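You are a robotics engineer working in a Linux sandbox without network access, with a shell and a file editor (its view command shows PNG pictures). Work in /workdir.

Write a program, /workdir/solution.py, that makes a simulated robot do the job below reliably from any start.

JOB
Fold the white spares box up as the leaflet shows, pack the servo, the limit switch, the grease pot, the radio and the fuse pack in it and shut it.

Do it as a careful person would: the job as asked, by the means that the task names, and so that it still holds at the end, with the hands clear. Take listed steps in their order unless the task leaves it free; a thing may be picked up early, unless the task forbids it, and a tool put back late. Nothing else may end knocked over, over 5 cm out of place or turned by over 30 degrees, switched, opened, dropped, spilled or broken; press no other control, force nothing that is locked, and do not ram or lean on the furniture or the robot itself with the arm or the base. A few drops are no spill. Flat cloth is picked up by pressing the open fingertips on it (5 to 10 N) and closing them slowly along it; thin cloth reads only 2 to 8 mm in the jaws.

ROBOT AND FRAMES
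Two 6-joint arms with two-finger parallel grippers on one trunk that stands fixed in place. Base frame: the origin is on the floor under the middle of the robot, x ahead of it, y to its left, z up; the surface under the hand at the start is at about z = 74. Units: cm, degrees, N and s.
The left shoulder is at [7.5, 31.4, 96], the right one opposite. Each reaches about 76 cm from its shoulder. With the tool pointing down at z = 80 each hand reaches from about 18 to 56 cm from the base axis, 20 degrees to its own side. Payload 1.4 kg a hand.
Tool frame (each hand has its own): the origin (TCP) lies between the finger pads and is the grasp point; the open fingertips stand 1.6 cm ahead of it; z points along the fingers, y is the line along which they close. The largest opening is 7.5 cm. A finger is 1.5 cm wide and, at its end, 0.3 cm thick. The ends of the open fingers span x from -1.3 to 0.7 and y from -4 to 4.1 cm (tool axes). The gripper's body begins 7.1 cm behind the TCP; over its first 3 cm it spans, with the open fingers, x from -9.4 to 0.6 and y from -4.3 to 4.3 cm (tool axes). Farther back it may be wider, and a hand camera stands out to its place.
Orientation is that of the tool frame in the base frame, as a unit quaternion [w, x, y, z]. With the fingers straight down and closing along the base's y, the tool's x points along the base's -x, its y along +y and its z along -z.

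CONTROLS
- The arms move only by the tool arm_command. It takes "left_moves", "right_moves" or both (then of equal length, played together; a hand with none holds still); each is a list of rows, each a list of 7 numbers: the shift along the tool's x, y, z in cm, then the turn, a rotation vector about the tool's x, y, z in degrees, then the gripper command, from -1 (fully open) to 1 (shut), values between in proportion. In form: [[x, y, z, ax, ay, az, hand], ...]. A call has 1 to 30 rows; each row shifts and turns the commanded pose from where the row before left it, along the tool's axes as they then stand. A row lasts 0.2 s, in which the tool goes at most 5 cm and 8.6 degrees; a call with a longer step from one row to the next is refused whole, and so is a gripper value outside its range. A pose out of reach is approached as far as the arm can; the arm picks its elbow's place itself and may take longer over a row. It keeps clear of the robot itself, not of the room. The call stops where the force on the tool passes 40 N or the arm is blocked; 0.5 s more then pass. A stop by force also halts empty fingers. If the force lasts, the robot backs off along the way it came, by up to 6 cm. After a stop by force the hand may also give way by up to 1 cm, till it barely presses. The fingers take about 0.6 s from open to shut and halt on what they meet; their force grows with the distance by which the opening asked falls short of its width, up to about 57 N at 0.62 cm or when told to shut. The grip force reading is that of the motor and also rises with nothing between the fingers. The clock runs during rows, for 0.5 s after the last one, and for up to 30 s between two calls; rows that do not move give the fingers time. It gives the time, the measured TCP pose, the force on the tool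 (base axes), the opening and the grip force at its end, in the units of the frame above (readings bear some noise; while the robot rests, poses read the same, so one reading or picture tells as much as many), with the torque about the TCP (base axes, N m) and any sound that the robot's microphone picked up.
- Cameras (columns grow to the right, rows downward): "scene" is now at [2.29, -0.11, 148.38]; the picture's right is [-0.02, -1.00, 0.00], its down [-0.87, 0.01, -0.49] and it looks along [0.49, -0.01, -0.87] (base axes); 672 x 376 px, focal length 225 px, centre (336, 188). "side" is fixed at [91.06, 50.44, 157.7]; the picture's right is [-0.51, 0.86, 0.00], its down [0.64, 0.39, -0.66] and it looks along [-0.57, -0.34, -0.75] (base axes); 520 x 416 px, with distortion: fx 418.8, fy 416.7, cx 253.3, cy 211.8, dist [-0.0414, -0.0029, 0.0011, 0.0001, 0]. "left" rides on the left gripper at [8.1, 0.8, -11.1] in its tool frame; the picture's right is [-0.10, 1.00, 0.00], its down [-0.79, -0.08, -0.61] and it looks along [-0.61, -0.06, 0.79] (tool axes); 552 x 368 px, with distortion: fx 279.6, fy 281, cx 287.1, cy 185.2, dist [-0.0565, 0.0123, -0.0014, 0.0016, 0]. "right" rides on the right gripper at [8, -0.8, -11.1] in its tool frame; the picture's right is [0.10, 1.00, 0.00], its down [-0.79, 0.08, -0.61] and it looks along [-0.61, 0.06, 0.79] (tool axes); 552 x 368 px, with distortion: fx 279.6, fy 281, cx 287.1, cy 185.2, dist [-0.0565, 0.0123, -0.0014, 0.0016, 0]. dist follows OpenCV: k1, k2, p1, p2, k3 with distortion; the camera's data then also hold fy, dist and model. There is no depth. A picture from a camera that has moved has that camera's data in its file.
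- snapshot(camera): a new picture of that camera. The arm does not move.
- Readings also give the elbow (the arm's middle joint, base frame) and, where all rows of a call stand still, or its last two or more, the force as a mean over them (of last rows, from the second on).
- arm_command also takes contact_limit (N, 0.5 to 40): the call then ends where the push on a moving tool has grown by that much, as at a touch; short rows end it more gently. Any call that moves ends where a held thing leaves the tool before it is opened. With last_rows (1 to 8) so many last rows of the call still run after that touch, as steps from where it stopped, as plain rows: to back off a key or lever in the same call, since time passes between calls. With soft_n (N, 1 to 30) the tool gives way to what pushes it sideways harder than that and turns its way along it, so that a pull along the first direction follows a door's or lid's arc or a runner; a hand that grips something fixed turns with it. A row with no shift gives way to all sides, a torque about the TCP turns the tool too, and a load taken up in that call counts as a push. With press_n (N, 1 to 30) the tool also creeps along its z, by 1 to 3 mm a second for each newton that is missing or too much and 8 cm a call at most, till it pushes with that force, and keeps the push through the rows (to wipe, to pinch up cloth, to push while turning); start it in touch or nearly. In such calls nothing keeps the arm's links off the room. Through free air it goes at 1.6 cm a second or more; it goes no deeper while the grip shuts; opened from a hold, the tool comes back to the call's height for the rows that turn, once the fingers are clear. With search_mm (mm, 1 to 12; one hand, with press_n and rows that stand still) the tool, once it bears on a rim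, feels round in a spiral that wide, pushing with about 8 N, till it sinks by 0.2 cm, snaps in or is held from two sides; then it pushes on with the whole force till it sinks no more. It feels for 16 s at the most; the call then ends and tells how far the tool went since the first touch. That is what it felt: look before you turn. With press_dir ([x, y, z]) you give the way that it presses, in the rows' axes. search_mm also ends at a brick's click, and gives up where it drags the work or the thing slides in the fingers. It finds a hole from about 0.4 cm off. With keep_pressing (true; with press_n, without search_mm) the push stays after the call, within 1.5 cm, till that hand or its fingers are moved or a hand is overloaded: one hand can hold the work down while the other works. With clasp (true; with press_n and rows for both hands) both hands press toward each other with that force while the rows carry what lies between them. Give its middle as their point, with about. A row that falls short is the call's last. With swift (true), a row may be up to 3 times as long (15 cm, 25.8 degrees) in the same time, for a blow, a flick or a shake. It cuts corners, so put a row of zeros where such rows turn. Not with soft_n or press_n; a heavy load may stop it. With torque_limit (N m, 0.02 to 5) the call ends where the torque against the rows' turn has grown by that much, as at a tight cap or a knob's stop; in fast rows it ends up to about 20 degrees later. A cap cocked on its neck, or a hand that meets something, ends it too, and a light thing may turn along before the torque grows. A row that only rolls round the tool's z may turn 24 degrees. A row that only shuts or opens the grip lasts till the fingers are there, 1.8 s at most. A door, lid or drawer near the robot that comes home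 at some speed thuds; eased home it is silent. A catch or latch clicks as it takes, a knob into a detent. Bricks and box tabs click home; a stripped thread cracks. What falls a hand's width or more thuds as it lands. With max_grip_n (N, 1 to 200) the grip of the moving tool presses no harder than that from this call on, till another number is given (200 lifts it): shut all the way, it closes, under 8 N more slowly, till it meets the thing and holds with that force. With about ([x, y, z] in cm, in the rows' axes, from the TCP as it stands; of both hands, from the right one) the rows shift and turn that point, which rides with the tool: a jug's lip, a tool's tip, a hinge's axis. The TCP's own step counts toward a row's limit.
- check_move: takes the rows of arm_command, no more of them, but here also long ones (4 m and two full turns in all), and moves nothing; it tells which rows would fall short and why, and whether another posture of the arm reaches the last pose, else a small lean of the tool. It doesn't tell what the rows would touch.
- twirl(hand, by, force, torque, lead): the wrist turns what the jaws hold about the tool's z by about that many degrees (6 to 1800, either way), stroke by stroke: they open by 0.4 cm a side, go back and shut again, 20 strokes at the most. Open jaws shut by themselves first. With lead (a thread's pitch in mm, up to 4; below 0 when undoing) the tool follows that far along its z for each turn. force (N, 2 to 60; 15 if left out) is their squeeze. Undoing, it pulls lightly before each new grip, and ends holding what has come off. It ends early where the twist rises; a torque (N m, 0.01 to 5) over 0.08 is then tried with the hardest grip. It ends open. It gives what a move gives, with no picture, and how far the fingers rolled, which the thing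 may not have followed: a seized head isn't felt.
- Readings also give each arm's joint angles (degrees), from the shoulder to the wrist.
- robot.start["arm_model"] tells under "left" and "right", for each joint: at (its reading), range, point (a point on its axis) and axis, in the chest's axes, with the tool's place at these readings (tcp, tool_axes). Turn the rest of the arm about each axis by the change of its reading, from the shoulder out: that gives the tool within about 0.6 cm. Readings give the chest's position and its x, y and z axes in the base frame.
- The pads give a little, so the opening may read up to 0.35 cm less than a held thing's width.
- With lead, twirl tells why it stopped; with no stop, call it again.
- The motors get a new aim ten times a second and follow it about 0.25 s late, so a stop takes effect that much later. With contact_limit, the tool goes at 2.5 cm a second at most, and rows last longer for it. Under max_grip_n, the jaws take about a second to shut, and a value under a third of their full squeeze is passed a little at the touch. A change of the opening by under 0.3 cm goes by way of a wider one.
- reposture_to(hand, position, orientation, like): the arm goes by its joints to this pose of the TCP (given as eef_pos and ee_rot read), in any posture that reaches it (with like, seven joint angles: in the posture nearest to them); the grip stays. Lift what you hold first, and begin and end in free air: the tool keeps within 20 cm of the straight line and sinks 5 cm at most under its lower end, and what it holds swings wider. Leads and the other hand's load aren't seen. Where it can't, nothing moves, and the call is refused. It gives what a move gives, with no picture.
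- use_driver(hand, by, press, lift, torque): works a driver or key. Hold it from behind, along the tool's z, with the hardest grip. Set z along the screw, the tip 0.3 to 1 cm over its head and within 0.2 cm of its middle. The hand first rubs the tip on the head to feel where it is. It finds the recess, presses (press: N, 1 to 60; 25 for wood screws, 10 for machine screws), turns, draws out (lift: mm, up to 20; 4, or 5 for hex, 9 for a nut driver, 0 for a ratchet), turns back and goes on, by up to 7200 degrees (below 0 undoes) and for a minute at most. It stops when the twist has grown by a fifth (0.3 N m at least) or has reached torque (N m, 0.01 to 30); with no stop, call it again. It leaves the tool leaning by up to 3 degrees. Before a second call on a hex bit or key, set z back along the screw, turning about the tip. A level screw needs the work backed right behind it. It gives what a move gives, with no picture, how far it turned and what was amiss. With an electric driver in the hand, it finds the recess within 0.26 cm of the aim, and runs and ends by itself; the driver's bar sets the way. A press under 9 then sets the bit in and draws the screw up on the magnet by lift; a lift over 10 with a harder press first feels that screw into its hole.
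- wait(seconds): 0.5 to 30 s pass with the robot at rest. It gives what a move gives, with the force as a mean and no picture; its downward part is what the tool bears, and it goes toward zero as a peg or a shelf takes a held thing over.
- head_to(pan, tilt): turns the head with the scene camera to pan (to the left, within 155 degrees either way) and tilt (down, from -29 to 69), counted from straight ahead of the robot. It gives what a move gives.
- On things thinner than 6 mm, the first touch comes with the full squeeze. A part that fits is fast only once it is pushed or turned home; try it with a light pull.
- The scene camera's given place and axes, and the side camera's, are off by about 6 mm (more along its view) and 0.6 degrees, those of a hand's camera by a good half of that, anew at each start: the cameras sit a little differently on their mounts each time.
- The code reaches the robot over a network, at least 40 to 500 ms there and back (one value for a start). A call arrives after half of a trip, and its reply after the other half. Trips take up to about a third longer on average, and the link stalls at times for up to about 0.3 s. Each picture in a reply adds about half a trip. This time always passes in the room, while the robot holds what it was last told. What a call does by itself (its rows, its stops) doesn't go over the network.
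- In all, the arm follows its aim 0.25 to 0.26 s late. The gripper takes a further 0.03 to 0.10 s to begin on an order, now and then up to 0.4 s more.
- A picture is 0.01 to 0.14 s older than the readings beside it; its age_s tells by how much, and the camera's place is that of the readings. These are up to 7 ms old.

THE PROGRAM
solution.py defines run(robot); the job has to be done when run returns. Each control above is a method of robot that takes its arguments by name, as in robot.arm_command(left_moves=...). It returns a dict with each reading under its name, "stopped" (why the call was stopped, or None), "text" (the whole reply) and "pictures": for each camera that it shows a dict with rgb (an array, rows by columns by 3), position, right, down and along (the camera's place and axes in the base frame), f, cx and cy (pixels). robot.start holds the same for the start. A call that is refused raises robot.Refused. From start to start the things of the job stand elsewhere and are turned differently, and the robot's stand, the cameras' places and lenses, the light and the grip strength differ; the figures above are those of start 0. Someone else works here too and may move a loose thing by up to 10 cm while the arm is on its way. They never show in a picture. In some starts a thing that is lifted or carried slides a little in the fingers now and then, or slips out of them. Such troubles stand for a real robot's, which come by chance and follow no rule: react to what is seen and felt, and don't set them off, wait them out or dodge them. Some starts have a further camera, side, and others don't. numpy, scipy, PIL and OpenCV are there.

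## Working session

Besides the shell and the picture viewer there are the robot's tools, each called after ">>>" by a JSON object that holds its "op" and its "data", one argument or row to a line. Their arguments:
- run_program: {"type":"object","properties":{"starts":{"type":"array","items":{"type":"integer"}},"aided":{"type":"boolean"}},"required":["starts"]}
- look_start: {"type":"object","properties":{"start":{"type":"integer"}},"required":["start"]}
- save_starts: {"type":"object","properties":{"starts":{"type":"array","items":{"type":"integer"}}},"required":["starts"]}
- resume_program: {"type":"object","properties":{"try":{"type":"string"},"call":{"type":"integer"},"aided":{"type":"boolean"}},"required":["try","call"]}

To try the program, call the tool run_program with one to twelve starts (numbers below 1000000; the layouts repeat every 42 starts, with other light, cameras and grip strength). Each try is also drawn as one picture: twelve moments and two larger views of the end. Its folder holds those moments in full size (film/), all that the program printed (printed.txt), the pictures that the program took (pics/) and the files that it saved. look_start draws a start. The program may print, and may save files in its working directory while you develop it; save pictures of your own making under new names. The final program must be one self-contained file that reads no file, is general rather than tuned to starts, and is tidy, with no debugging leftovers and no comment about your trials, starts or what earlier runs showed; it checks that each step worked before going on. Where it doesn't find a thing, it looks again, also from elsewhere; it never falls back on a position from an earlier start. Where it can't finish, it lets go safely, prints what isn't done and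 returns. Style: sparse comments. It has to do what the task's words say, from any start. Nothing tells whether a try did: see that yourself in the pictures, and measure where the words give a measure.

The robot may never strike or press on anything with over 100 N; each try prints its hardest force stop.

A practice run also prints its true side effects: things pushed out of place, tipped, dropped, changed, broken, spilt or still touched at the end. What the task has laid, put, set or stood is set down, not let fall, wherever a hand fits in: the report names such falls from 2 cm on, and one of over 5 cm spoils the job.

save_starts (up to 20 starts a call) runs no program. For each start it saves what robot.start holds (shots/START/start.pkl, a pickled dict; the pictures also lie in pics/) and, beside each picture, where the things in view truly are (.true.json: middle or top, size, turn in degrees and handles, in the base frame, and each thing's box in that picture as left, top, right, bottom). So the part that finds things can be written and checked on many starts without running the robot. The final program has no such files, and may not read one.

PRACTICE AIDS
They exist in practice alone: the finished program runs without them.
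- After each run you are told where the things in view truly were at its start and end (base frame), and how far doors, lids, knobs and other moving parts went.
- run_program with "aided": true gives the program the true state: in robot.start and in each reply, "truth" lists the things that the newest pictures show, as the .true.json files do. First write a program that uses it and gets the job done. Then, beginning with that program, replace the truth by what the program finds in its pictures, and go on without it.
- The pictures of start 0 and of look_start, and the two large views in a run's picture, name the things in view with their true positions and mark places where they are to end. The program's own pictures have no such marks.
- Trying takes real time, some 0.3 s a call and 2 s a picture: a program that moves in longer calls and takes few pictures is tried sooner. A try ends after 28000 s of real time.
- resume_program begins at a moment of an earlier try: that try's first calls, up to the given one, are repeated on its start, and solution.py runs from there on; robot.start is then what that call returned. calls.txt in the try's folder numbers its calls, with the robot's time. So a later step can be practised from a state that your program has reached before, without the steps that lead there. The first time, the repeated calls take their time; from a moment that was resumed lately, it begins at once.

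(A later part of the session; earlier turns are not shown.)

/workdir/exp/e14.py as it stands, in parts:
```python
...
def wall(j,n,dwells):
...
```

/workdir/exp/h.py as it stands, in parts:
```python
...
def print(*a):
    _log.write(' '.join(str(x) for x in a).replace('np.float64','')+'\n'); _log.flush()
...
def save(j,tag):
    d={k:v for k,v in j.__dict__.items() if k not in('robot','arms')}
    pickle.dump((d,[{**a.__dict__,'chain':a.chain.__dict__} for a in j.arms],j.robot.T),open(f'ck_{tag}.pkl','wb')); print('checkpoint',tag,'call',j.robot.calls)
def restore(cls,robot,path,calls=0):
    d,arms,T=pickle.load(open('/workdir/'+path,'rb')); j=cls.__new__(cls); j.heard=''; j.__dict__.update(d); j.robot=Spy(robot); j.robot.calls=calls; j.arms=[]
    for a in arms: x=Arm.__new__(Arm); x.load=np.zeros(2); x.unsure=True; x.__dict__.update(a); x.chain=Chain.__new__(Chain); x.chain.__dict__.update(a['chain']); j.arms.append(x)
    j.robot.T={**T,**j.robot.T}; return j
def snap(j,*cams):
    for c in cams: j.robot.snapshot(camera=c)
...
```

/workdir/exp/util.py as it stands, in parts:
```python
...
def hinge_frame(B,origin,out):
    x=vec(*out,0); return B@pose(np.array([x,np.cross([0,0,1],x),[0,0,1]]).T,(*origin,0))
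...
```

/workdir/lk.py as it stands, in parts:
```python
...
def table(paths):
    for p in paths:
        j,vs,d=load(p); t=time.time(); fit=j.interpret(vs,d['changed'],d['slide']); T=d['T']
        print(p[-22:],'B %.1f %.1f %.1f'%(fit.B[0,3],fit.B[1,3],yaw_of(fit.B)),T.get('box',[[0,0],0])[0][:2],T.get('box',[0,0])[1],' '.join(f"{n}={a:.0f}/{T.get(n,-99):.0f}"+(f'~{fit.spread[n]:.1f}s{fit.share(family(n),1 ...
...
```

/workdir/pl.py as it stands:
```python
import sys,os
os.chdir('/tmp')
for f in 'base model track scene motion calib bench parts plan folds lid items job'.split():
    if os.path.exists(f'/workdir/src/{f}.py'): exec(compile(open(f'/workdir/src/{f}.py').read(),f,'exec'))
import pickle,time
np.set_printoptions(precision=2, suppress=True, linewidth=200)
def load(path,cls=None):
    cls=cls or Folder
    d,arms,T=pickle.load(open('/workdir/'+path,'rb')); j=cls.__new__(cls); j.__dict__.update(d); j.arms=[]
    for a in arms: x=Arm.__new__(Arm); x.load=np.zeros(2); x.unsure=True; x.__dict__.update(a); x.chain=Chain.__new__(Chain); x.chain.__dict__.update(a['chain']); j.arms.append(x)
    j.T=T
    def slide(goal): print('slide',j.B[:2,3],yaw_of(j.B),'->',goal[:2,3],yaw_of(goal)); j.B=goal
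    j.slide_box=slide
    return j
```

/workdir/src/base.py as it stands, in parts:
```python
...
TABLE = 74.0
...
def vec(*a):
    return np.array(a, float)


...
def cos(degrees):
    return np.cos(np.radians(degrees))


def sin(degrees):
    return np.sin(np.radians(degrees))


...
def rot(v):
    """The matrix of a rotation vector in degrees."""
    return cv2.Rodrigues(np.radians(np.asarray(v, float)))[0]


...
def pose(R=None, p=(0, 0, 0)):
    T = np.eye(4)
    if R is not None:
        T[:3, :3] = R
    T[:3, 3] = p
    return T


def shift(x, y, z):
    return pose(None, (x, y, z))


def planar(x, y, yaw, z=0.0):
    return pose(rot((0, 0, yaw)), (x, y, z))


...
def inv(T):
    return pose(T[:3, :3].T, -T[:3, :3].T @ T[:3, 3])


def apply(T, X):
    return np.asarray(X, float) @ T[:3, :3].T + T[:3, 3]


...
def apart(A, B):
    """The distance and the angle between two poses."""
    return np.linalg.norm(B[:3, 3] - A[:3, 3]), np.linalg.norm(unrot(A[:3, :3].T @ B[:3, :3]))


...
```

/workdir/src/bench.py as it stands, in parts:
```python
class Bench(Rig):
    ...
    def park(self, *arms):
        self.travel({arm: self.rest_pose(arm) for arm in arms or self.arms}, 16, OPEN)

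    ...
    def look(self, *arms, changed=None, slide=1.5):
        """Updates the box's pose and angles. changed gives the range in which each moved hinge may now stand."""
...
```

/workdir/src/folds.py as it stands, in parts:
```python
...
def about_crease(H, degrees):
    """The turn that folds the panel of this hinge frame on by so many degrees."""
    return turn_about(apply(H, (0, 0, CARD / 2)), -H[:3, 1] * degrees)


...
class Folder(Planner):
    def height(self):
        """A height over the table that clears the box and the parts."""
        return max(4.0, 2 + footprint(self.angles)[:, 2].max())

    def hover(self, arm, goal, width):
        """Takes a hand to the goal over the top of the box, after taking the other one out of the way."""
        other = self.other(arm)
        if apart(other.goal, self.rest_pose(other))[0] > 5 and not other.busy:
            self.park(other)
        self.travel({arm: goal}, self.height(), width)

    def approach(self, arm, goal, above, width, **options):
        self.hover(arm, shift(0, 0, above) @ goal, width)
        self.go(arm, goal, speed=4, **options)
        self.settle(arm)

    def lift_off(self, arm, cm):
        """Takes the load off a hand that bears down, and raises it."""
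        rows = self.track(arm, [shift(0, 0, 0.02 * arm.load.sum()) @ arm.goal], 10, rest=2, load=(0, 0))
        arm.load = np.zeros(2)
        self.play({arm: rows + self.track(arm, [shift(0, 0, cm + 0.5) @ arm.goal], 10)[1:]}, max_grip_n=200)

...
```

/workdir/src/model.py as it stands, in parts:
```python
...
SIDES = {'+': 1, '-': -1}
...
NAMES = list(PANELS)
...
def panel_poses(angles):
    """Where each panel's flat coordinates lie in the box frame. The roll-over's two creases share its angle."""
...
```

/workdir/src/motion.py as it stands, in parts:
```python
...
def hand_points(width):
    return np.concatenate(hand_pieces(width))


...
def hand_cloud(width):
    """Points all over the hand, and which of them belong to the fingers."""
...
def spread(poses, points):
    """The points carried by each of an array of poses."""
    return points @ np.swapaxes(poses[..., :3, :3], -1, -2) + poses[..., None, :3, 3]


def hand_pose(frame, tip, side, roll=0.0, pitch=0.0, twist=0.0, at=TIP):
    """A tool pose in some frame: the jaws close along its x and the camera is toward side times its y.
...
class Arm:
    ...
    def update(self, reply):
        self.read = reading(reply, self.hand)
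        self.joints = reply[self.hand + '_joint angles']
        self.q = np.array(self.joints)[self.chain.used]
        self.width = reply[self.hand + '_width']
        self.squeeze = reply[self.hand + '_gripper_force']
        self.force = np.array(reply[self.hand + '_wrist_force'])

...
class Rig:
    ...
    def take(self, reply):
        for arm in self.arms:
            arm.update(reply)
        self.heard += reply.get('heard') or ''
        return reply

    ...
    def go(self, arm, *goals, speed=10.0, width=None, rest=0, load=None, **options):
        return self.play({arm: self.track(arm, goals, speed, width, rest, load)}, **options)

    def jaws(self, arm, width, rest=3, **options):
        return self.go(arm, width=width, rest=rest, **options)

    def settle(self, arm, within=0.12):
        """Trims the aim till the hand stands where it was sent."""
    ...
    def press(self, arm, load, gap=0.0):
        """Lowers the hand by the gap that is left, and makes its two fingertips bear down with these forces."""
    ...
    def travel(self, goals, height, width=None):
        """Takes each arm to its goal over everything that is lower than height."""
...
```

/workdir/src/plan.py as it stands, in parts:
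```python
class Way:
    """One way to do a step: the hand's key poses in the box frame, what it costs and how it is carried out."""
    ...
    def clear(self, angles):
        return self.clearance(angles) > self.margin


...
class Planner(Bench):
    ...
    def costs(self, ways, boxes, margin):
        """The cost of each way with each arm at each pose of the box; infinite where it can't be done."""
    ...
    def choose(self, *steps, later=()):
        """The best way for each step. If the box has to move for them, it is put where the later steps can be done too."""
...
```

```bash
cd /workdir; ./lg; cut -c1-170 runs/067_start13/trace.txt; ./show -q '[2:]'
```

```text
/workdir/runs/067_start13
65 ['wing+']
[1013 47r] look  back,lid B=(37.3,4.5,-13.5) true(38.2,4.3,-14) back=4/2? lid=28/30? flap=104/103 wing+=101/99? wing-=94/96 share 0.87
checkpoint hoisted call 1014
checkpoint upright call 1042
checkpoint shut call 1070
997 travel<hover           3,-1,103,99,96,82,92 |l p5.4,23.9,9.48 e-0.3,0.2,-0.0 w2.99 g0 F-1,0,3 
998 travel<hover           3,-1,103,99,96,82,92 |l p7.6,20.1,5.30 e-0.2,0.1,0.0 w2.99 g0 F-1,-1,4 
999 approach<<module>      3,-1,103,99,96,82,92 |l p7.6,20.1,2.37 e-0.2,0.1,0.1 w2.99 g0 F-1,0,2 
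1000 settle<approach        3,-1,103,99,96,82,92 |l p7.7,20.0,2.10 e-0.1,0.0,-0.2 w2.99 g0 F-7,-2,2 
1001 settle<approach        3,-1,103,99,96,82,92 |l p7.9,20.0,2.16 e0.1,0.0,-0.1 w2.99 g0 F-4,-1,1 
1002 <module><_run_code     4,-2,103,101,96,82,92 |l p8.0,20.0,2.24 e0.2,0.0,-0.0 w0.21 g53 F-7,-2,2 
1003 <module><_run_code     5,15,103,101,96,82,92 |l p8.0,18.1,4.24 e0.2,-0.7,-0.1 w0.19 g53 F6,2,3 
1004 <module><_run_code     4,39,103,101,96,82,92 |l p8.0,16.3,5.79 e0.2,-0.6,0.0 w0.19 g54 F-8,1,4 
1005 <module><_run_code     0,64,103,101,96,82,92 |l p8.0,14.0,6.35 e0.2,-0.6,-0.1 w0.19 g53 F-7,1,4 
1006 <module><_run_code     1,64,103,101,96,82,92 |l p8.1,14.2,6.44 e0.3,-0.4,0.0 w0.19 g53 F-5,2,3 
1008 <module><_run_code     0,31,103,101,96,82,92 |l p7.8,18.6,4.80 e-0.0,0.4,-0.1 w0.19 g53 F0,1,1 
1009 <module><_run_code     2,30,103,99,96,82,92 |l p7.9,18.4,4.79 e0.1,0.2,-0.1 w2.50 g0 F4,-0,1 
1010 <module><_run_code     2,30,103,99,96,82,92 |l p7.9,18.9,8.52 e0.7,0.0,-0.3 w2.50 g0 F1,-0,-3 
1011 travel<park            2?,30?,103,99?,96,82?,92? |l p-22.4,39.6,22.52 e0.3,0.6,-0.5 w7.48 g0 F3,5,2 
1012 travel<park            2?,30?,103,99?,96,82?,92? |l p-22.4,39.5,22.57 e0.2,0.5,-0.4 w7.48 g0 F3,5,0 
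1015 travel<hover           2,30?,103,99?,96?,82,92 |l p-21.9,40.0,22.59 e0.2,0.5,-0.4 w7.48 g0 F2,3,-0 |r p-0.1,-8.9,6.85 e-0.1,-0.1,0.3 w3.03 g0 F-1,-0,3 
1016 approach<steady        2,30?,103,99?,96?,82,92 |r p-0.2,-8.9,3.87 e-0.2,-0.1,0.3 w3.03 g0 F0,-1,2 
1017 settle<approach        2,30?,103,99?,96?,82,92 |r p-0.1,-8.9,3.51 e-0.1,-0.1,-0.1 w3.03 g0 F-5,-5,2 
1018 steady<<module>        2,30?,103,99?,96?,82,92 |r p0.1,-8.7,3.48 e0.1,0.1,-0.1 w0.85 g29 F4,6,3 
1019 travel<<module>        2?,30,103,99,96,82?,92? |l p-0.1,31.8,14.07 e-0.1,0.3,-0.2 w0.00 g37 F-3,-1,1 |r p0.1,-8.8,3.48 e0.1,0.1,-0.1 w0.85 g28 F4,3,2 
1020 <module><_run_code     2?,30,103,99,96,82?,92? |l p-0.2,31.7,8.33 e-0.2,0.2,0.0 w0.00 g37 F-1,0,2 
1021 settle<<module>        2?,30,103,99,96,82?,92? |l p-0.0,31.5,8.12 e-0.0,0.0,-0.2 w0.00 g37 F-4,-3,2 
1022 settle<<module>        2?,30,103,99,96,82?,92? |l p0.0,31.6,8.16 e0.0,0.1,-0.2 w0.00 g37 F-6,-3,0 
1023 settle<<module>        2?,30,103,99,96,82?,92? |l p-0.0,31.5,8.17 e-0.0,0.0,-0.1 w0.00 g37 F5,4,0 
1024 <module><_run_code     2?,30,103,99,96,82?,92? |l p-0.2,28.0,8.12 e-0.2,-0.0,-0.2 w0.00 g38 F7,5,-1 
1026 <module><_run_code     2?,33,103,99,96,82?,92? |l p0.3,26.9,10.17 e0.3,0.3,-0.3 w0.00 g37 F6,4,-2 
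1027 <module><_run_code     2?,38,103,99,96,82?,92? |l p0.3,25.3,12.18 e0.3,0.3,-0.3 w0.00 g37 F6,5,-2 
1028 <module><_run_code     2?,41,103,99,96,82?,92? |l p0.3,23.5,14.07 e0.3,0.3,-0.3 w0.00 g37 F7,4,-2 
1029 <module><_run_code     2?,45,103,99,96,82?,92? |l p0.3,21.5,15.70 e0.3,0.3,-0.2 w0.00 g36 F7,5,-1 
1031 <module><_run_code     2?,51,103,99,96,82?,92? |l p0.3,19.3,17.08 e0.3,0.4,-0.2 w0.00 g37 F8,4,-1 
1032 <module><_run_code     2?,55,103,99,96,82?,92? |l p0.3,17.2,18.20 e0.3,0.4,-0.1 w0.00 g37 F7,4,-0 
1033 <module><_run_code     2?,60,103,99,96,82?,92? |l p-0.0,14.8,18.78 e-0.0,0.3,-0.1 w0.00 g37 F7,4,0 
1034 <module><_run_code     2?,64,103,99,96,82?,92? |l p-0.1,12.4,18.75 e-0.1,0.3,-0.0 w0.00 g37 F6,3,2 
1036 <module><_run_code     2?,71,103,99,96,82?,92? |l p-0.1,10.1,18.43 e-0.1,0.3,0.0 w0.00 g37 F8,2,0 
1037 <module><_run_code     2?,78,103,99,96,82?,92? |l p-0.1,7.9,17.82 e-0.1,0.2,0.1 w0.00 g37 F7,3,0 
1038 <module><_run_code     2?,78,103,99,96,82?,92? |l p-0.1,6.2,17.50 e-0.1,-0.0,0.6 w0.00 g36 F4,4,4 
1039 let_go<<module>        2?,78,103,99,96,82?,92? |l p-0.1,6.2,17.49 e-0.1,-0.0,0.6 w0.00 g37 F2,2,2 |r p0.2,-8.7,3.53 e0.2,0.1,-0.1 w2.96 g0 F-5,-6,0 
1040 let_go<<module>        2?,78,103,99,96,82?,92? |r p0.2,-8.6,5.63 e0.2,0.2,-0.5 w2.96 g0 F-1,0,-4 
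1041 <module><_run_code     2?,78,103,99,96,110,106 |r p-0.0,-16.8,7.86 e-0.0,-0.0,-0.2 w2.96 g0 F4,5,-2 
1042 travel<park            39,78,103,99,96,110,106 |l p-0.1,6.1,17.45 e-0.1,-0.1,0.5 w0.00 g37 F2,2,2 |r p0.5,-54.0,23.00 e0.1,-0.1,-0.0 w7.50 g0 F2,-0,-0 
1043 <module><_run_code     38,78,103,99,96,111,107 |l p-0.1,4.9,16.89 e-0.1,-0.1,0.7 w0.00 g38 F4,3,3 |r p0.5,-54.0,23.03 e0.1,-0.1,0.0 w7.50 g0 F-2,1,-2 
1045 <module><_run_code     38,78,103,99,96,111,107 |l p-0.1,3.3,16.57 e-0.1,-0.2,0.7 w0.00 g37 F7,4,2 
1046 <module><_run_code     38,78,103,99,96,111,107 |l p-0.1,1.9,16.24 e-0.1,-0.1,0.8 w0.00 g37 F3,2,3 
1047 <module><_run_code     37,79,103,99,96,111,107 |l p-0.1,0.4,15.74 e-0.1,-0.2,0.9 w0.00 g37 F-2,3,5 
1048 <module><_run_code     36,79,103,99,96,110,104 |l p-0.1,-0.9,14.96 e-0.1,-0.2,1.0 w0.00 g37 F0,3,6 
1050 <module><_run_code     35,80,103,98,96,108,102 |l p-0.1,-2.2,13.93 e-0.1,-0.1,1.0 w0.00 g37 F-0,3,5 
1051 <module><_run_code     32,81,103,98,96,102,96 |l p-0.1,-3.3,12.66 e-0.1,-0.1,1.0 w0.00 g38 F-4,3,4 
1052 <module><_run_code     30,79,103,98,96,88,93 |l p-0.2,-4.4,11.15 e-0.2,-0.1,0.8 w0.00 g37 F0,1,3 
1053 <module><_run_code     29,72,103,98,96,87,92 |l p-0.2,-5.3,9.58 e-0.2,-0.1,0.8 w0.00 g37 F-2,2,2 |r p0.5,-54.0,23.08 e0.1,-0.1,0.1 w7.50 g0 F2,-1,1 
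1055 <module><_run_code     25,63,103,98,96,87,92 |l p-0.2,-5.8,7.68 e-0.2,0.0,0.6 w0.00 g37 F-2,2,3 
1057 <module><_run_code     23,58,103,98,96,87,92 |l p-0.1,-6.3,5.93 e-0.1,0.0,0.7 w0.00 g37 F0,2,2 
1059 press<<module>         23,57,103,98,96,87,92 |l p0.0,-6.4,5.52 e0.0,-0.0,0.7 w0.00 g37 F-0,1,3 
1060 press<<module>         16,63,103,98,96,87,92 |l p-0.0,-5.8,4.64 e-0.0,0.6,-0.1 w0.00 g37 F1,0,4 
1061 press<<module>         14,66,103,98,96,87,92 |l p-0.1,-5.7,4.47 e-0.1,0.6,-0.1 w0.00 g37 F-1,1,4 
1062 press<<module>         12,68,103,98,96,87,92 |l p-0.1,-5.8,4.27 e-0.1,0.6,-0.1 w0.00 g37 F-1,1,4 
1063 press<<module>         10,70,103,98,96,87,92 |l p-0.1,-5.8,4.08 e-0.1,0.6,-0.1 w0.00 g37 F-1,2,5 
1064 <module><_run_code     9,71,103,98,96,87,92 |l p-0.1,-5.7,4.04 e-0.1,0.6,-0.2 w0.00 g37 F-1,1,4 
1066 lift_off<<module>      26,58,103,98,96,87,92 |l p0.4,-6.3,10.99 e0.4,0.1,0.3 w0.00 g37 F1,1,-4 
1067 <module><_run_code     25,58,103,98,96,87,92 |l p0.2,-6.2,11.07 e0.2,0.1,0.3 w0.00 g37 F0,0,-3 
1070 <module><_run_code     25,59,103,98,96,87,92 |l p0.3,-6.3,11.19 e0.3,0.1,0.5 w0.00 g37 F1,0,-0 
/workdir/runs/067_start13
```

View /workdir/v/a.png

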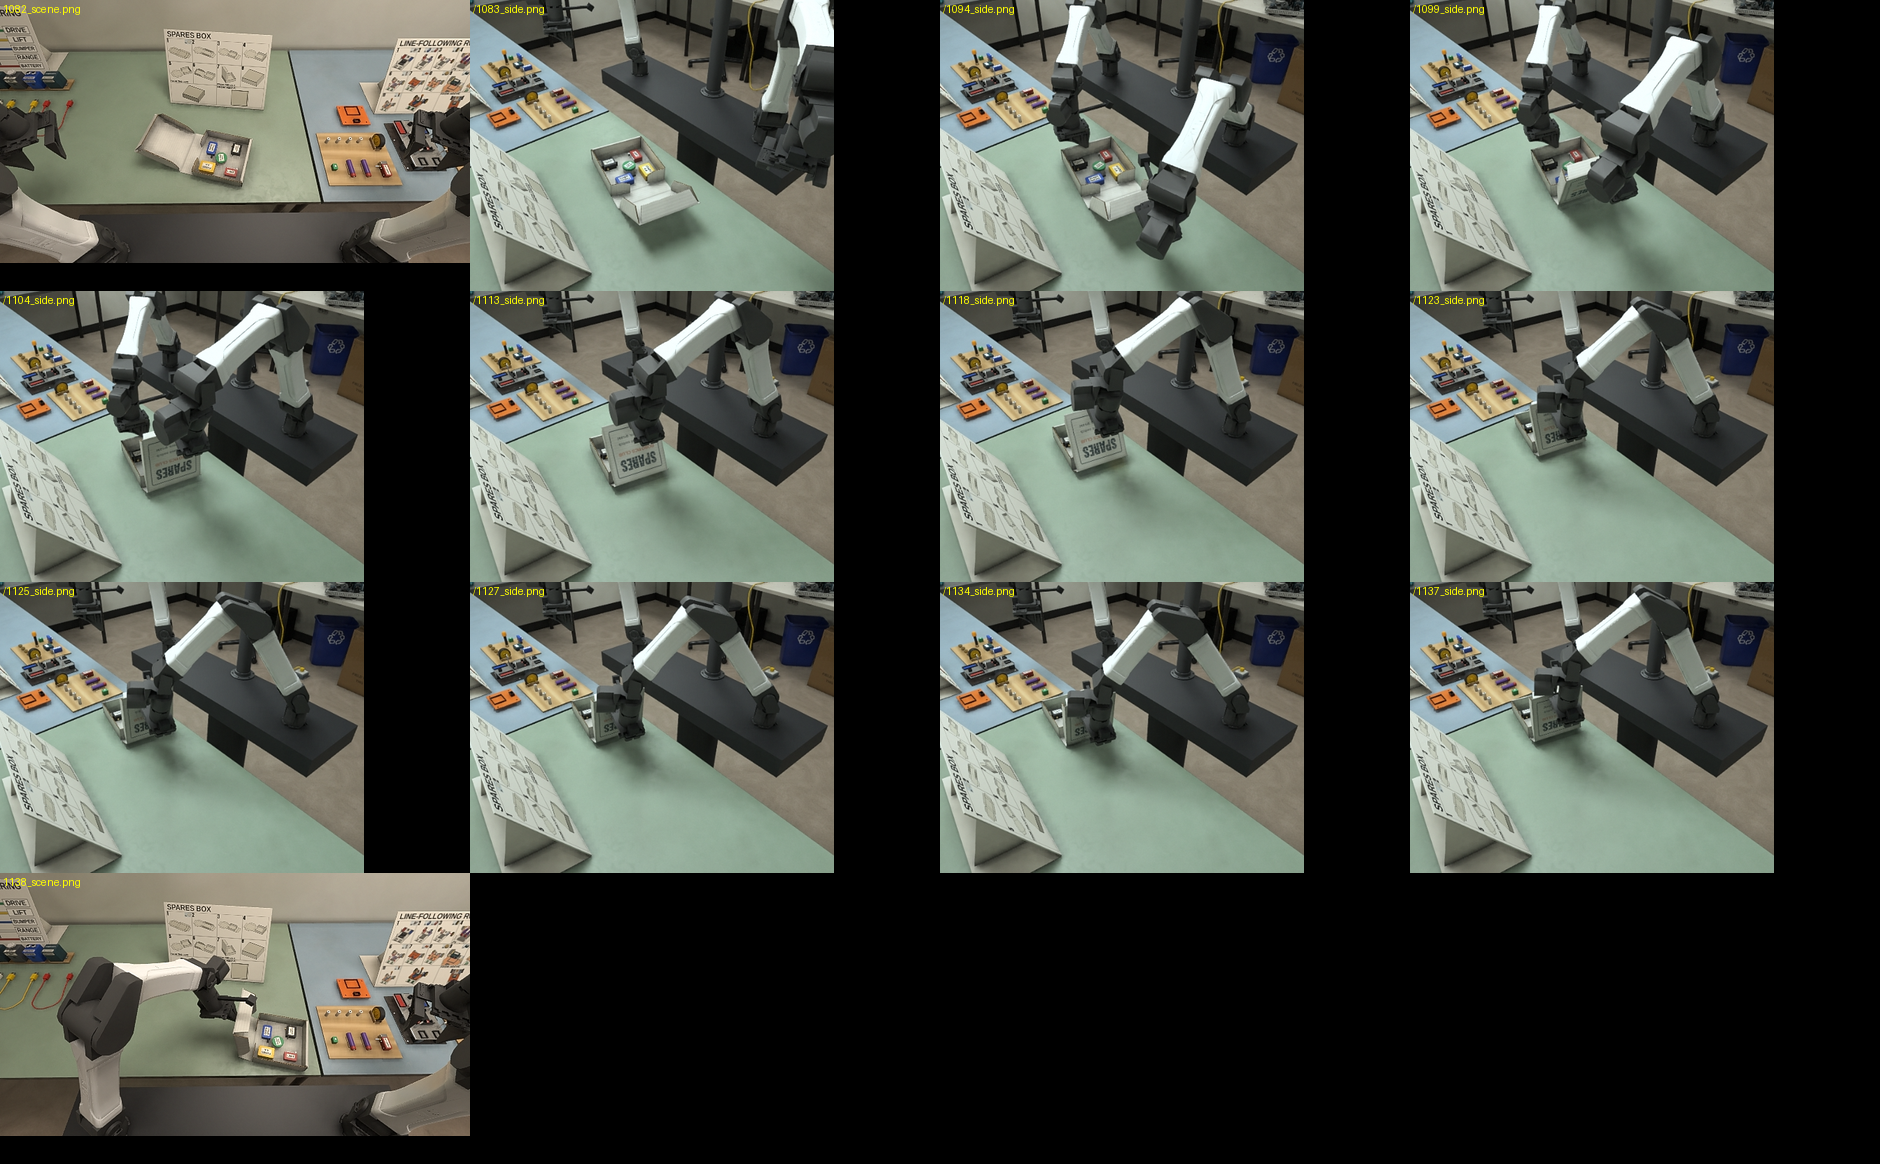

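```bash
cd /workdir; cat > src/lid.py <<'EOF'


def lid_pose(back, lid):
    return panel_poses({'back': back, 'lid': lid})[NAMES.index('lid')]


def behind(poses, width, v):
    """Whether a hand stays on the lid's side of v, which leaves the other hand room at the front wall."""
    return spread(np.array(poses), hand_points(width))[..., 1].min() > v


def hoisting_ways(arm, angles):
    """The hand takes a wing, leaning back, and turns with the lid and the back wall as it raises them."""
    ways, start = [], lid_pose(angles['back'], angles['lid'])
    for (c, s), v, side, lean, most in itertools.product(SIDES.items(), (21, 24, 27), (1, -1), (0, 15, 28, 38), (48, 56)):
        tilt = about_crease(hinge_frame('wing' + c), angles['wing' + c] - 90)
        grip = tilt @ hand_pose(np.eye(4), (s * 8.2, v, 2.3), side, 0, lean * side)
        poses = [start @ grip] + [lid_pose(a, 0) @ grip for a in np.linspace(0, most, 5)[1:]] + [shift(0, 0, 3) @ start @ grip]
        if behind(poses, 3.0, 2):
            ways.append(Way((56 - most) / 3, poses, 3.0, ['wing' + c], only=arm, fixed=[0, -1], most=most, grip=grip))
    return ways


def pushing_ways(arm, start, end):
    """Shut jaws go behind the lid's end and follow it over. They slide toward the hinge, and then toward the flap."""
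    slopes = np.linspace(start, end, int((end - start) / 6) + 2)
    backs = np.interp(slopes, (0, 98, 180), (0, 90, 90))
    reaches = np.interp(slopes, (start + 10, 120, 180), (2.2, 6, 3))
    lids = np.array([lid_pose(b, a - b) for a, b in zip(slopes, backs)])
    cloud, finger = hand_cloud(0.0)
    ways = []
    for twist, side, first, last, u in itertools.product((-90, -45, 0, 45), (1, -1), (40, 27, 15), (0, 20), (-3, 0, 3)):
        poses = []
        for slope, lid, reach in zip(slopes, lids, reaches):
            lean = np.interp(slope, (90, 170), (first, last))
            along = max(slope, 90 - lean)
            tip = apply(lid, (u, 31.35, 0)) - reach * vec(0, cos(along), sin(along))
            tip += np.interp(slope + lean, (90, 120), (0.6, 0.1)) * vec(0, sin(along), -cos(along))
            poses.append(pose(rot((-lean, 0, 0)), tip) @ hand_pose(np.eye(4), (0, 0, 0), side, twist=twist))
        Q = spread(np.linalg.inv(lids) @ poses, cloud)
        held = np.array(poses)[slopes < 160]
        if (np.maximum(-Q[..., 2], Q[..., 1] - 31.4) > np.where(finger, -0.7, 1)).all() and behind(held, 0.0, 2 if end < 120 else -9):
            entry = shift(0, 3.5, 0) @ poses[0]
            ways.append(Way(abs(u) / 3 + (40 - first) / 20, [shift(0, 0, 6) @ entry, entry, *poses], 0.0, NAMES, only=arm,
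                            fixed=[0, 1], slopes=slopes))
    return ways


def steadying_ways(arm):
    """The jaws take the front wall."""
    ways = []
    for u, side, pitch in itertools.product((-4, 0, 4), (1, -1), (-12, 0, 12, 24)):
        grip = hand_pose(hinge_frame('front'), (-0.34, u, 3.6), side, 0, pitch)
        ways.append(Way(abs(u) / 4 + abs(pitch) / 12, [grip, shift(0, 0, 3) @ grip], 3.0, NAMES, only=arm))
    return ways


def backing_ways(arm):
    """Shut jaws stand against the outside of the front wall, leaning out of the lid's way."""
    ways = []
    for u, side, pitch, lean in itertools.product((-2, 0, 2), (1, -1), (-12, 0, 12, 24), (42, 34)):
        T = hand_pose(hinge_frame('front'), (0.4, u, 3.8), side, -lean, pitch)
        ways.append(Way(abs(u) / 2 + abs(pitch) / 12 + (42 - lean) / 6, [T, shift(0, -2, 0) @ T, shift(0, -2, 4) @ T], 0.0, NAMES, only=arm))
    return ways
EOF
cat > t1.py <<'EOF'
exec(open('/workdir/pl.py').read())
j=load('runs/065_start13/ck_overbent.pkl',Packer); L,R=j.arms
S={'hoist':hoisting_ways(L,j.angles),'push1':pushing_ways(L,8,104),'steady':steadying_ways(R),'push2':pushing_ways(L,45,180),'back':backing_ways(R)}
S={k:[w for w in v if w.clear(j.angles)] for k,v in S.items()}
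print({k:len(v) for k,v in S.items()})
j.loose={}; j.edge=0
for k,ws in S.items():
    print(k)
    for yaw in (-45,-30,-15,0,15,30):
        row=''
        for y in (-12,-6,0,6,12):
            boxes=np.array([planar(x,y,yaw,TABLE) for x in range(30,54,3)])
            c=j.costs(ws,boxes,4).min((1,2))
            row+=''.join('.' if not np.isfinite(x) else str(min(int(x),9)) for x in c)+'  '
        print(f'{yaw:4d}',row)
EOF
time python3 t1.py
```

```text
{'hoist': 6, 'push1': 24, 'steady': 24, 'push2': 69, 'back': 48}
hoist
 -45 4.......  ........  ........  ........  ........  
 -30 222224..  22244...  4.......  ........  ........  
 -15 222223..  22222223  22222222  444444.4  ........  
   0 222223..  22222223  22222222  22222222  44332222  
  15 222224..  22222224  22222222  22222222  22222222  
  30 .42234..  ..422234  ...22222  ..322222  .4222222  
push1
 -45 ........  ........  ........  ........  ........  
 -30 ........  ........  ........  ........  ........  
 -15 00001...  0001....  012.....  2.......  ........  
   0 00000001  00000001  00000001  000001..  0012....  
  15 .3100000  ..100000  .3100000  .3100000  .3100000  
  30 .....210  .....100  .....200  .....100  .....100  
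steady
 -45 21000000  21000000  21000000  21000000  2100001.  
 -30 11000000  11000000  11000000  11000001  11000002  
 -15 10000000  10000000  10000001  10000012  10000123  
   0 00000001  00000001  00000011  00000112  00001223  
  15 00000001  00000011  00000112  00001122  00111223  
  30 00000011  00000112  00001122  00011223  01112233  
push2
 -45 ........  ........  ........  ........  ........  
 -30 ........  3.......  4.......  ........  ........  
 -15 0012....  0123....  1133....  223.....  24......  
   0 00001...  0000012.  0000012.  0011234.  111223..  
  15 310013..  2100001.  41000001  .1000000  21000011  
  30 ..223...  ...21113  ...21000  ...21000  ...10000  
back
 -45 ...20000  ...21000  ..620000  ..620000  ..620000  
 -30 ..200000  .5200000  .5200000  .5200000  .4200000  
 -15 31000000  21000000  21000000  21000000  21000000  
   0 00000000  00000000  00000000  00000000  00000000  
  15 00000112  00000112  00000112  00000112  00000112  
  30 00112236  00011224  00011224  00011225  0011223.  
real	0m8.785s
user	0m7.591s
sys	0m0.154s
```

```bash
cd /workdir; cat >> src/lid.py <<'EOF'


class Closer(Packer):
    def slope(self):
        return self.angles['back'] + self.angles['lid']

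    def steady(self, way):
        self.approach(way.arm, self.B @ way.poses[0], 3, 3.0)
        self.jaws(way.arm, 0, rest=5, max_grip_n=20)
        way.arm.busy = True

    def unhand(self, arm):
        self.jaws(arm, 3.0, rest=2, max_grip_n=200)
        self.go(arm, shift(0, 0, 3) @ arm.goal)
        arm.busy = False

    def hoist(self, way):
        """Raises the lid by a wing, so that it comes to rest off the table."""
        arm = way.arm
        self.approach(arm, self.B @ way.poses[0], 3, 3.0)
        self.jaws(arm, 0, rest=4, max_grip_n=200)
        arc = [self.B @ lid_pose(a, 0) @ way.grip for a in np.linspace(0, way.most, 9)]
        self.go(arm, *arc[1:], speed=6)
        self.take(self.robot.wait(seconds=6))
        self.go(arm, *arc[:2:-1], speed=6)
        self.jaws(arm, 2.5, rest=2)
        self.go(arm, arm.goal @ shift(0, 0, -4))
        self.angles['back'] = 20
        self.park(arm)
        self.look(changed={'back': (0, 40), 'lid': (-10, 30)})

    def push(self, way, first, last):
        """Pushes the lid through a range of slopes. Tells whether it gave way."""
        arm = way.arm
        if first == 0:
            self.travel({arm: self.B @ way.poses[0]}, self.height(), 0.0)
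            self.go(arm, self.B @ way.poses[1], speed=8)
            self.settle(arm, 0.2)
        for T, slope in zip(self.B @ way.poses[2:], way.slopes):
            if first < slope <= last and (self.go(arm, T, speed=5) or apart(arm.now, T)[0] > 2.2):
                return False
        return True
EOF
sed -i 's#$(ls src/lid.py src/items.py src/job.py 2>/dev/null)#src/items.py src/lid.py $(ls src/job.py 2>/dev/null)#' b2; sed -i 's/folds lid items job/folds items lid job/' pl.py
cat > exp/e38.py <<'EOF'
@guarded
def run(robot):
    j=restore(Closer,robot,'runs/065_start13/ck_overbent.pkl',996); L,R=j.arms
    for a in j.arms: a.update(j.robot.last)
    way,st,_,_,_=j.choose(hoisting_ways(L,j.angles),steadying_ways(R),pushing_ways(L,10,104),pushing_ways(L,45,180),backing_ways(R))
    print(way.most,way.touches)
    j.steady(st); j.hoist(way); snap(j,'side')
    way=j.choose(pushing_ways(L,j.slope()-2,104))
    ok=j.push(way,0,104); print(ok); j.take(j.robot.wait(seconds=8)); snap(j,'side')
    j.go(L,*(j.B@way.poses[2:][way.slopes>40][::-1]),speed=7)
    j.go(L,j.B@shift(0,4,0)@inv(j.B)@L.goal)
    j.angles['back']=60
    j.unhand(R); j.park(); j.look(changed={'back':(20,80),'lid':(-10,40)}); snap(j,'side')
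    save(j,'raised')
    way,st=j.choose(pushing_ways(L,j.slope()-2,180),backing_ways(R))
    j.hover(R,j.B@st.poses[2],0.0); j.go(R,j.B@st.poses[1],speed=6); j.settle(R,0.2); j.go(R,j.B@st.poses[0],speed=3); j.settle(R); R.busy=True
    first=0
    for last in (110,130,145,160):
        ok=j.push(way,first,last); snap(j,'side'); first=last
        if not ok: print('resists',last); return
    j.go(R,j.B@st.poses[1],j.B@shift(0,-5,2)@st.poses[2]); R.busy=False
    for last in (170,180):
        ok=j.push(way,first,last); snap(j,'side'); first=last
        if not ok: print('resists',last); return
    j.press(L,(4,4),0.3); save(j,'pressed')
    j.take(j.robot.wait(seconds=10)); snap(j,'side')
    j.lift_off(L,1); snap(j,'side'); j.go(L,shift(0,0,3)@L.goal); snap(j,'side'); j.go(L,shift(0,0,6)@L.goal)
    j.take(j.robot.wait(seconds=10)); snap(j,'side','scene')
EOF
./b2 exp/e38.py
```

```text
(no output)
```

>>> {"op": "resume_program", "data": {
  "try": "065_start13",
  "call": 996,
  "aided": true
}}

```text
start 13: the program ran to its end; ended at 1802 s after 99 calls; force stops 0; side effects: spares lid is still touched; picture: runs/068_start13/film.png
truly, at the start (base frame, cm): white spares box middle [41.7, 1.5, 74.1], turned 18.0 degrees; servo middle [62.0, -21.9, 75.0], turned 0.0 degrees; white spares box inside top [41.7, 1.7, 74.3], turned 18.0 degrees; limit switch middle [46.9, -24.4, 74.9], turned -113.0 degrees; grease pot middle [27.3, -25.6, 75.2], turned -82.0 degrees; radio middle [28.4, 48.6, 75.0], turned -118.0 degrees; fuse pack middle [50.3, 37.4, 75.1], turned 163.0 degrees; white spares box left front ear middle [34.8, -13.0, 74.1], turned to -0.0 degrees (shut 90.0, open 0.0); white spares box wall top middle [46.1, -12.2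, 74.1], turned to -0.0 degrees (shut 90.0, open 0.0); white spares box inner wall middle [47.0, -14.8, 74.1], turned to 0.0 degrees (shut 90.0, open 0.0); white spares box front wall middle [45.3, -9.5, 74.1], turned to -0.0 degrees (shut 90.0, open 0.0); white spares box left side middle [31.2, -1.8, 74.1], turned to 0.0 degrees (shut 90.0, open 0.0); line sensor middle [34.0, -36.5, 75.8], turned -90.0 degrees; long spacer middle [45.0, -36.4, 76.3], turned -90.0 degrees; white spares box lid flap middle [31.6, 33.3, 74.1], turned to 0.0 degrees (shut 90.0, open 0.0); white spares box right front ear middle [55.9, -6.3, 74.1], turned to -0.0 degrees (shut 90.0, open 0.0)
truly, at the end (base frame, cm): white spares box middle [35.4, 1.4, 74.1], turned -11.0 degrees; white spares box lid flap middle [34.0, -5.8, 81.2], turned to 113.3 degrees (shut 90.0, open 0.0); white spares box lid middle [35.5, 2.1, 81.1], turned to 75.4 degrees (shut 90.0, open 0.0); white spares box inner wall middle [33.6, -7.8, 79.0], turned to 86.1 degrees (shut 90.0, open 0.0); white spares box wall top middle [33.1, -10.2, 78.6], turned to 36.3 degrees (shut 90.0, open 0.0); white spares box left lid wing middle [27.6, 2.9, 79.4], turned to 96.4 degrees (shut 90.0, open 0.0); white spares box right lid wing middle [43.2, -0.1, 79.4], turned to 99.0 degrees (shut 90.0, open 0.0); white spares box front wall middle [33.4, -8.9, 76.2], turned to 56.1 degrees (shut 90.0, open 0.0); white spares box right front ear middle [39.4, -8.2, 76.6], turned to 92.6 degrees (shut 90.0, open 0.0); white spares box left side middle [26.9, 3.1, 76.6], turned to 90.2 degrees (shut 90.0, open 0.0); white spares box right side middle [43.9, -0.2, 76.6], turned to 90.2 degrees (shut 90.0, open 0.0); white spares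 box back wall middle [37.2, 10.4, 76.6], turned to 90.6 degrees (shut 90.0, open 0.0); white spares box right back ear middle [42.9, 8.9, 76.6], turned to 91.5 degrees (shut 90.0, open 0.0); line sensor middle [34.0, -36.5, 75.8], turned -90.0 degrees; long spacer middle [45.0, -36.4, 76.3], turned -90.0 degrees; battery cell middle [33.5, -42.5, 75.7], turned -90.0 degrees
truly, parts that move: white spares box left front ear turns from 90 (shut) to 0 (open) degrees: -0 at the start, -0 to -0 on the way, -0 at the end; white spares box wall top turns from 90 (shut) to 0 (open) degrees: -0 at the start, -0 to 74.1 on the way, 36.3 at the end; white spares box inner wall turns from 90 (shut) to 0 (open) degrees: 0 at the start, 0 to 107.6 on the way, 86.1 at the end; white spares box front wall turns from 90 (shut) to 0 (open) degrees: -0 at the start, -0 to 90.5 on the way, 56.1 at the end; white spares box left side turns from 90 (shut) to 0 (open) degrees: 0 at the start, 0 to 90.2 on the way, 90.2 at the end; white spares box lid flap turns from 90 (shut) to 0 (open) degrees: 0 at the start, 0 to 113.3 on the way, 113.3 at the end; white spares box right front ear turns from 90 (shut) to 0 (open) degrees: -0 at the start, -0 to 92.6 on the way, 92.6 at the end; white spares box right side turns from 90 (shut) to 0 (open) degrees: 91.5 at the start, 87.9 to 91.6 on the way, 90.2 at the end
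```

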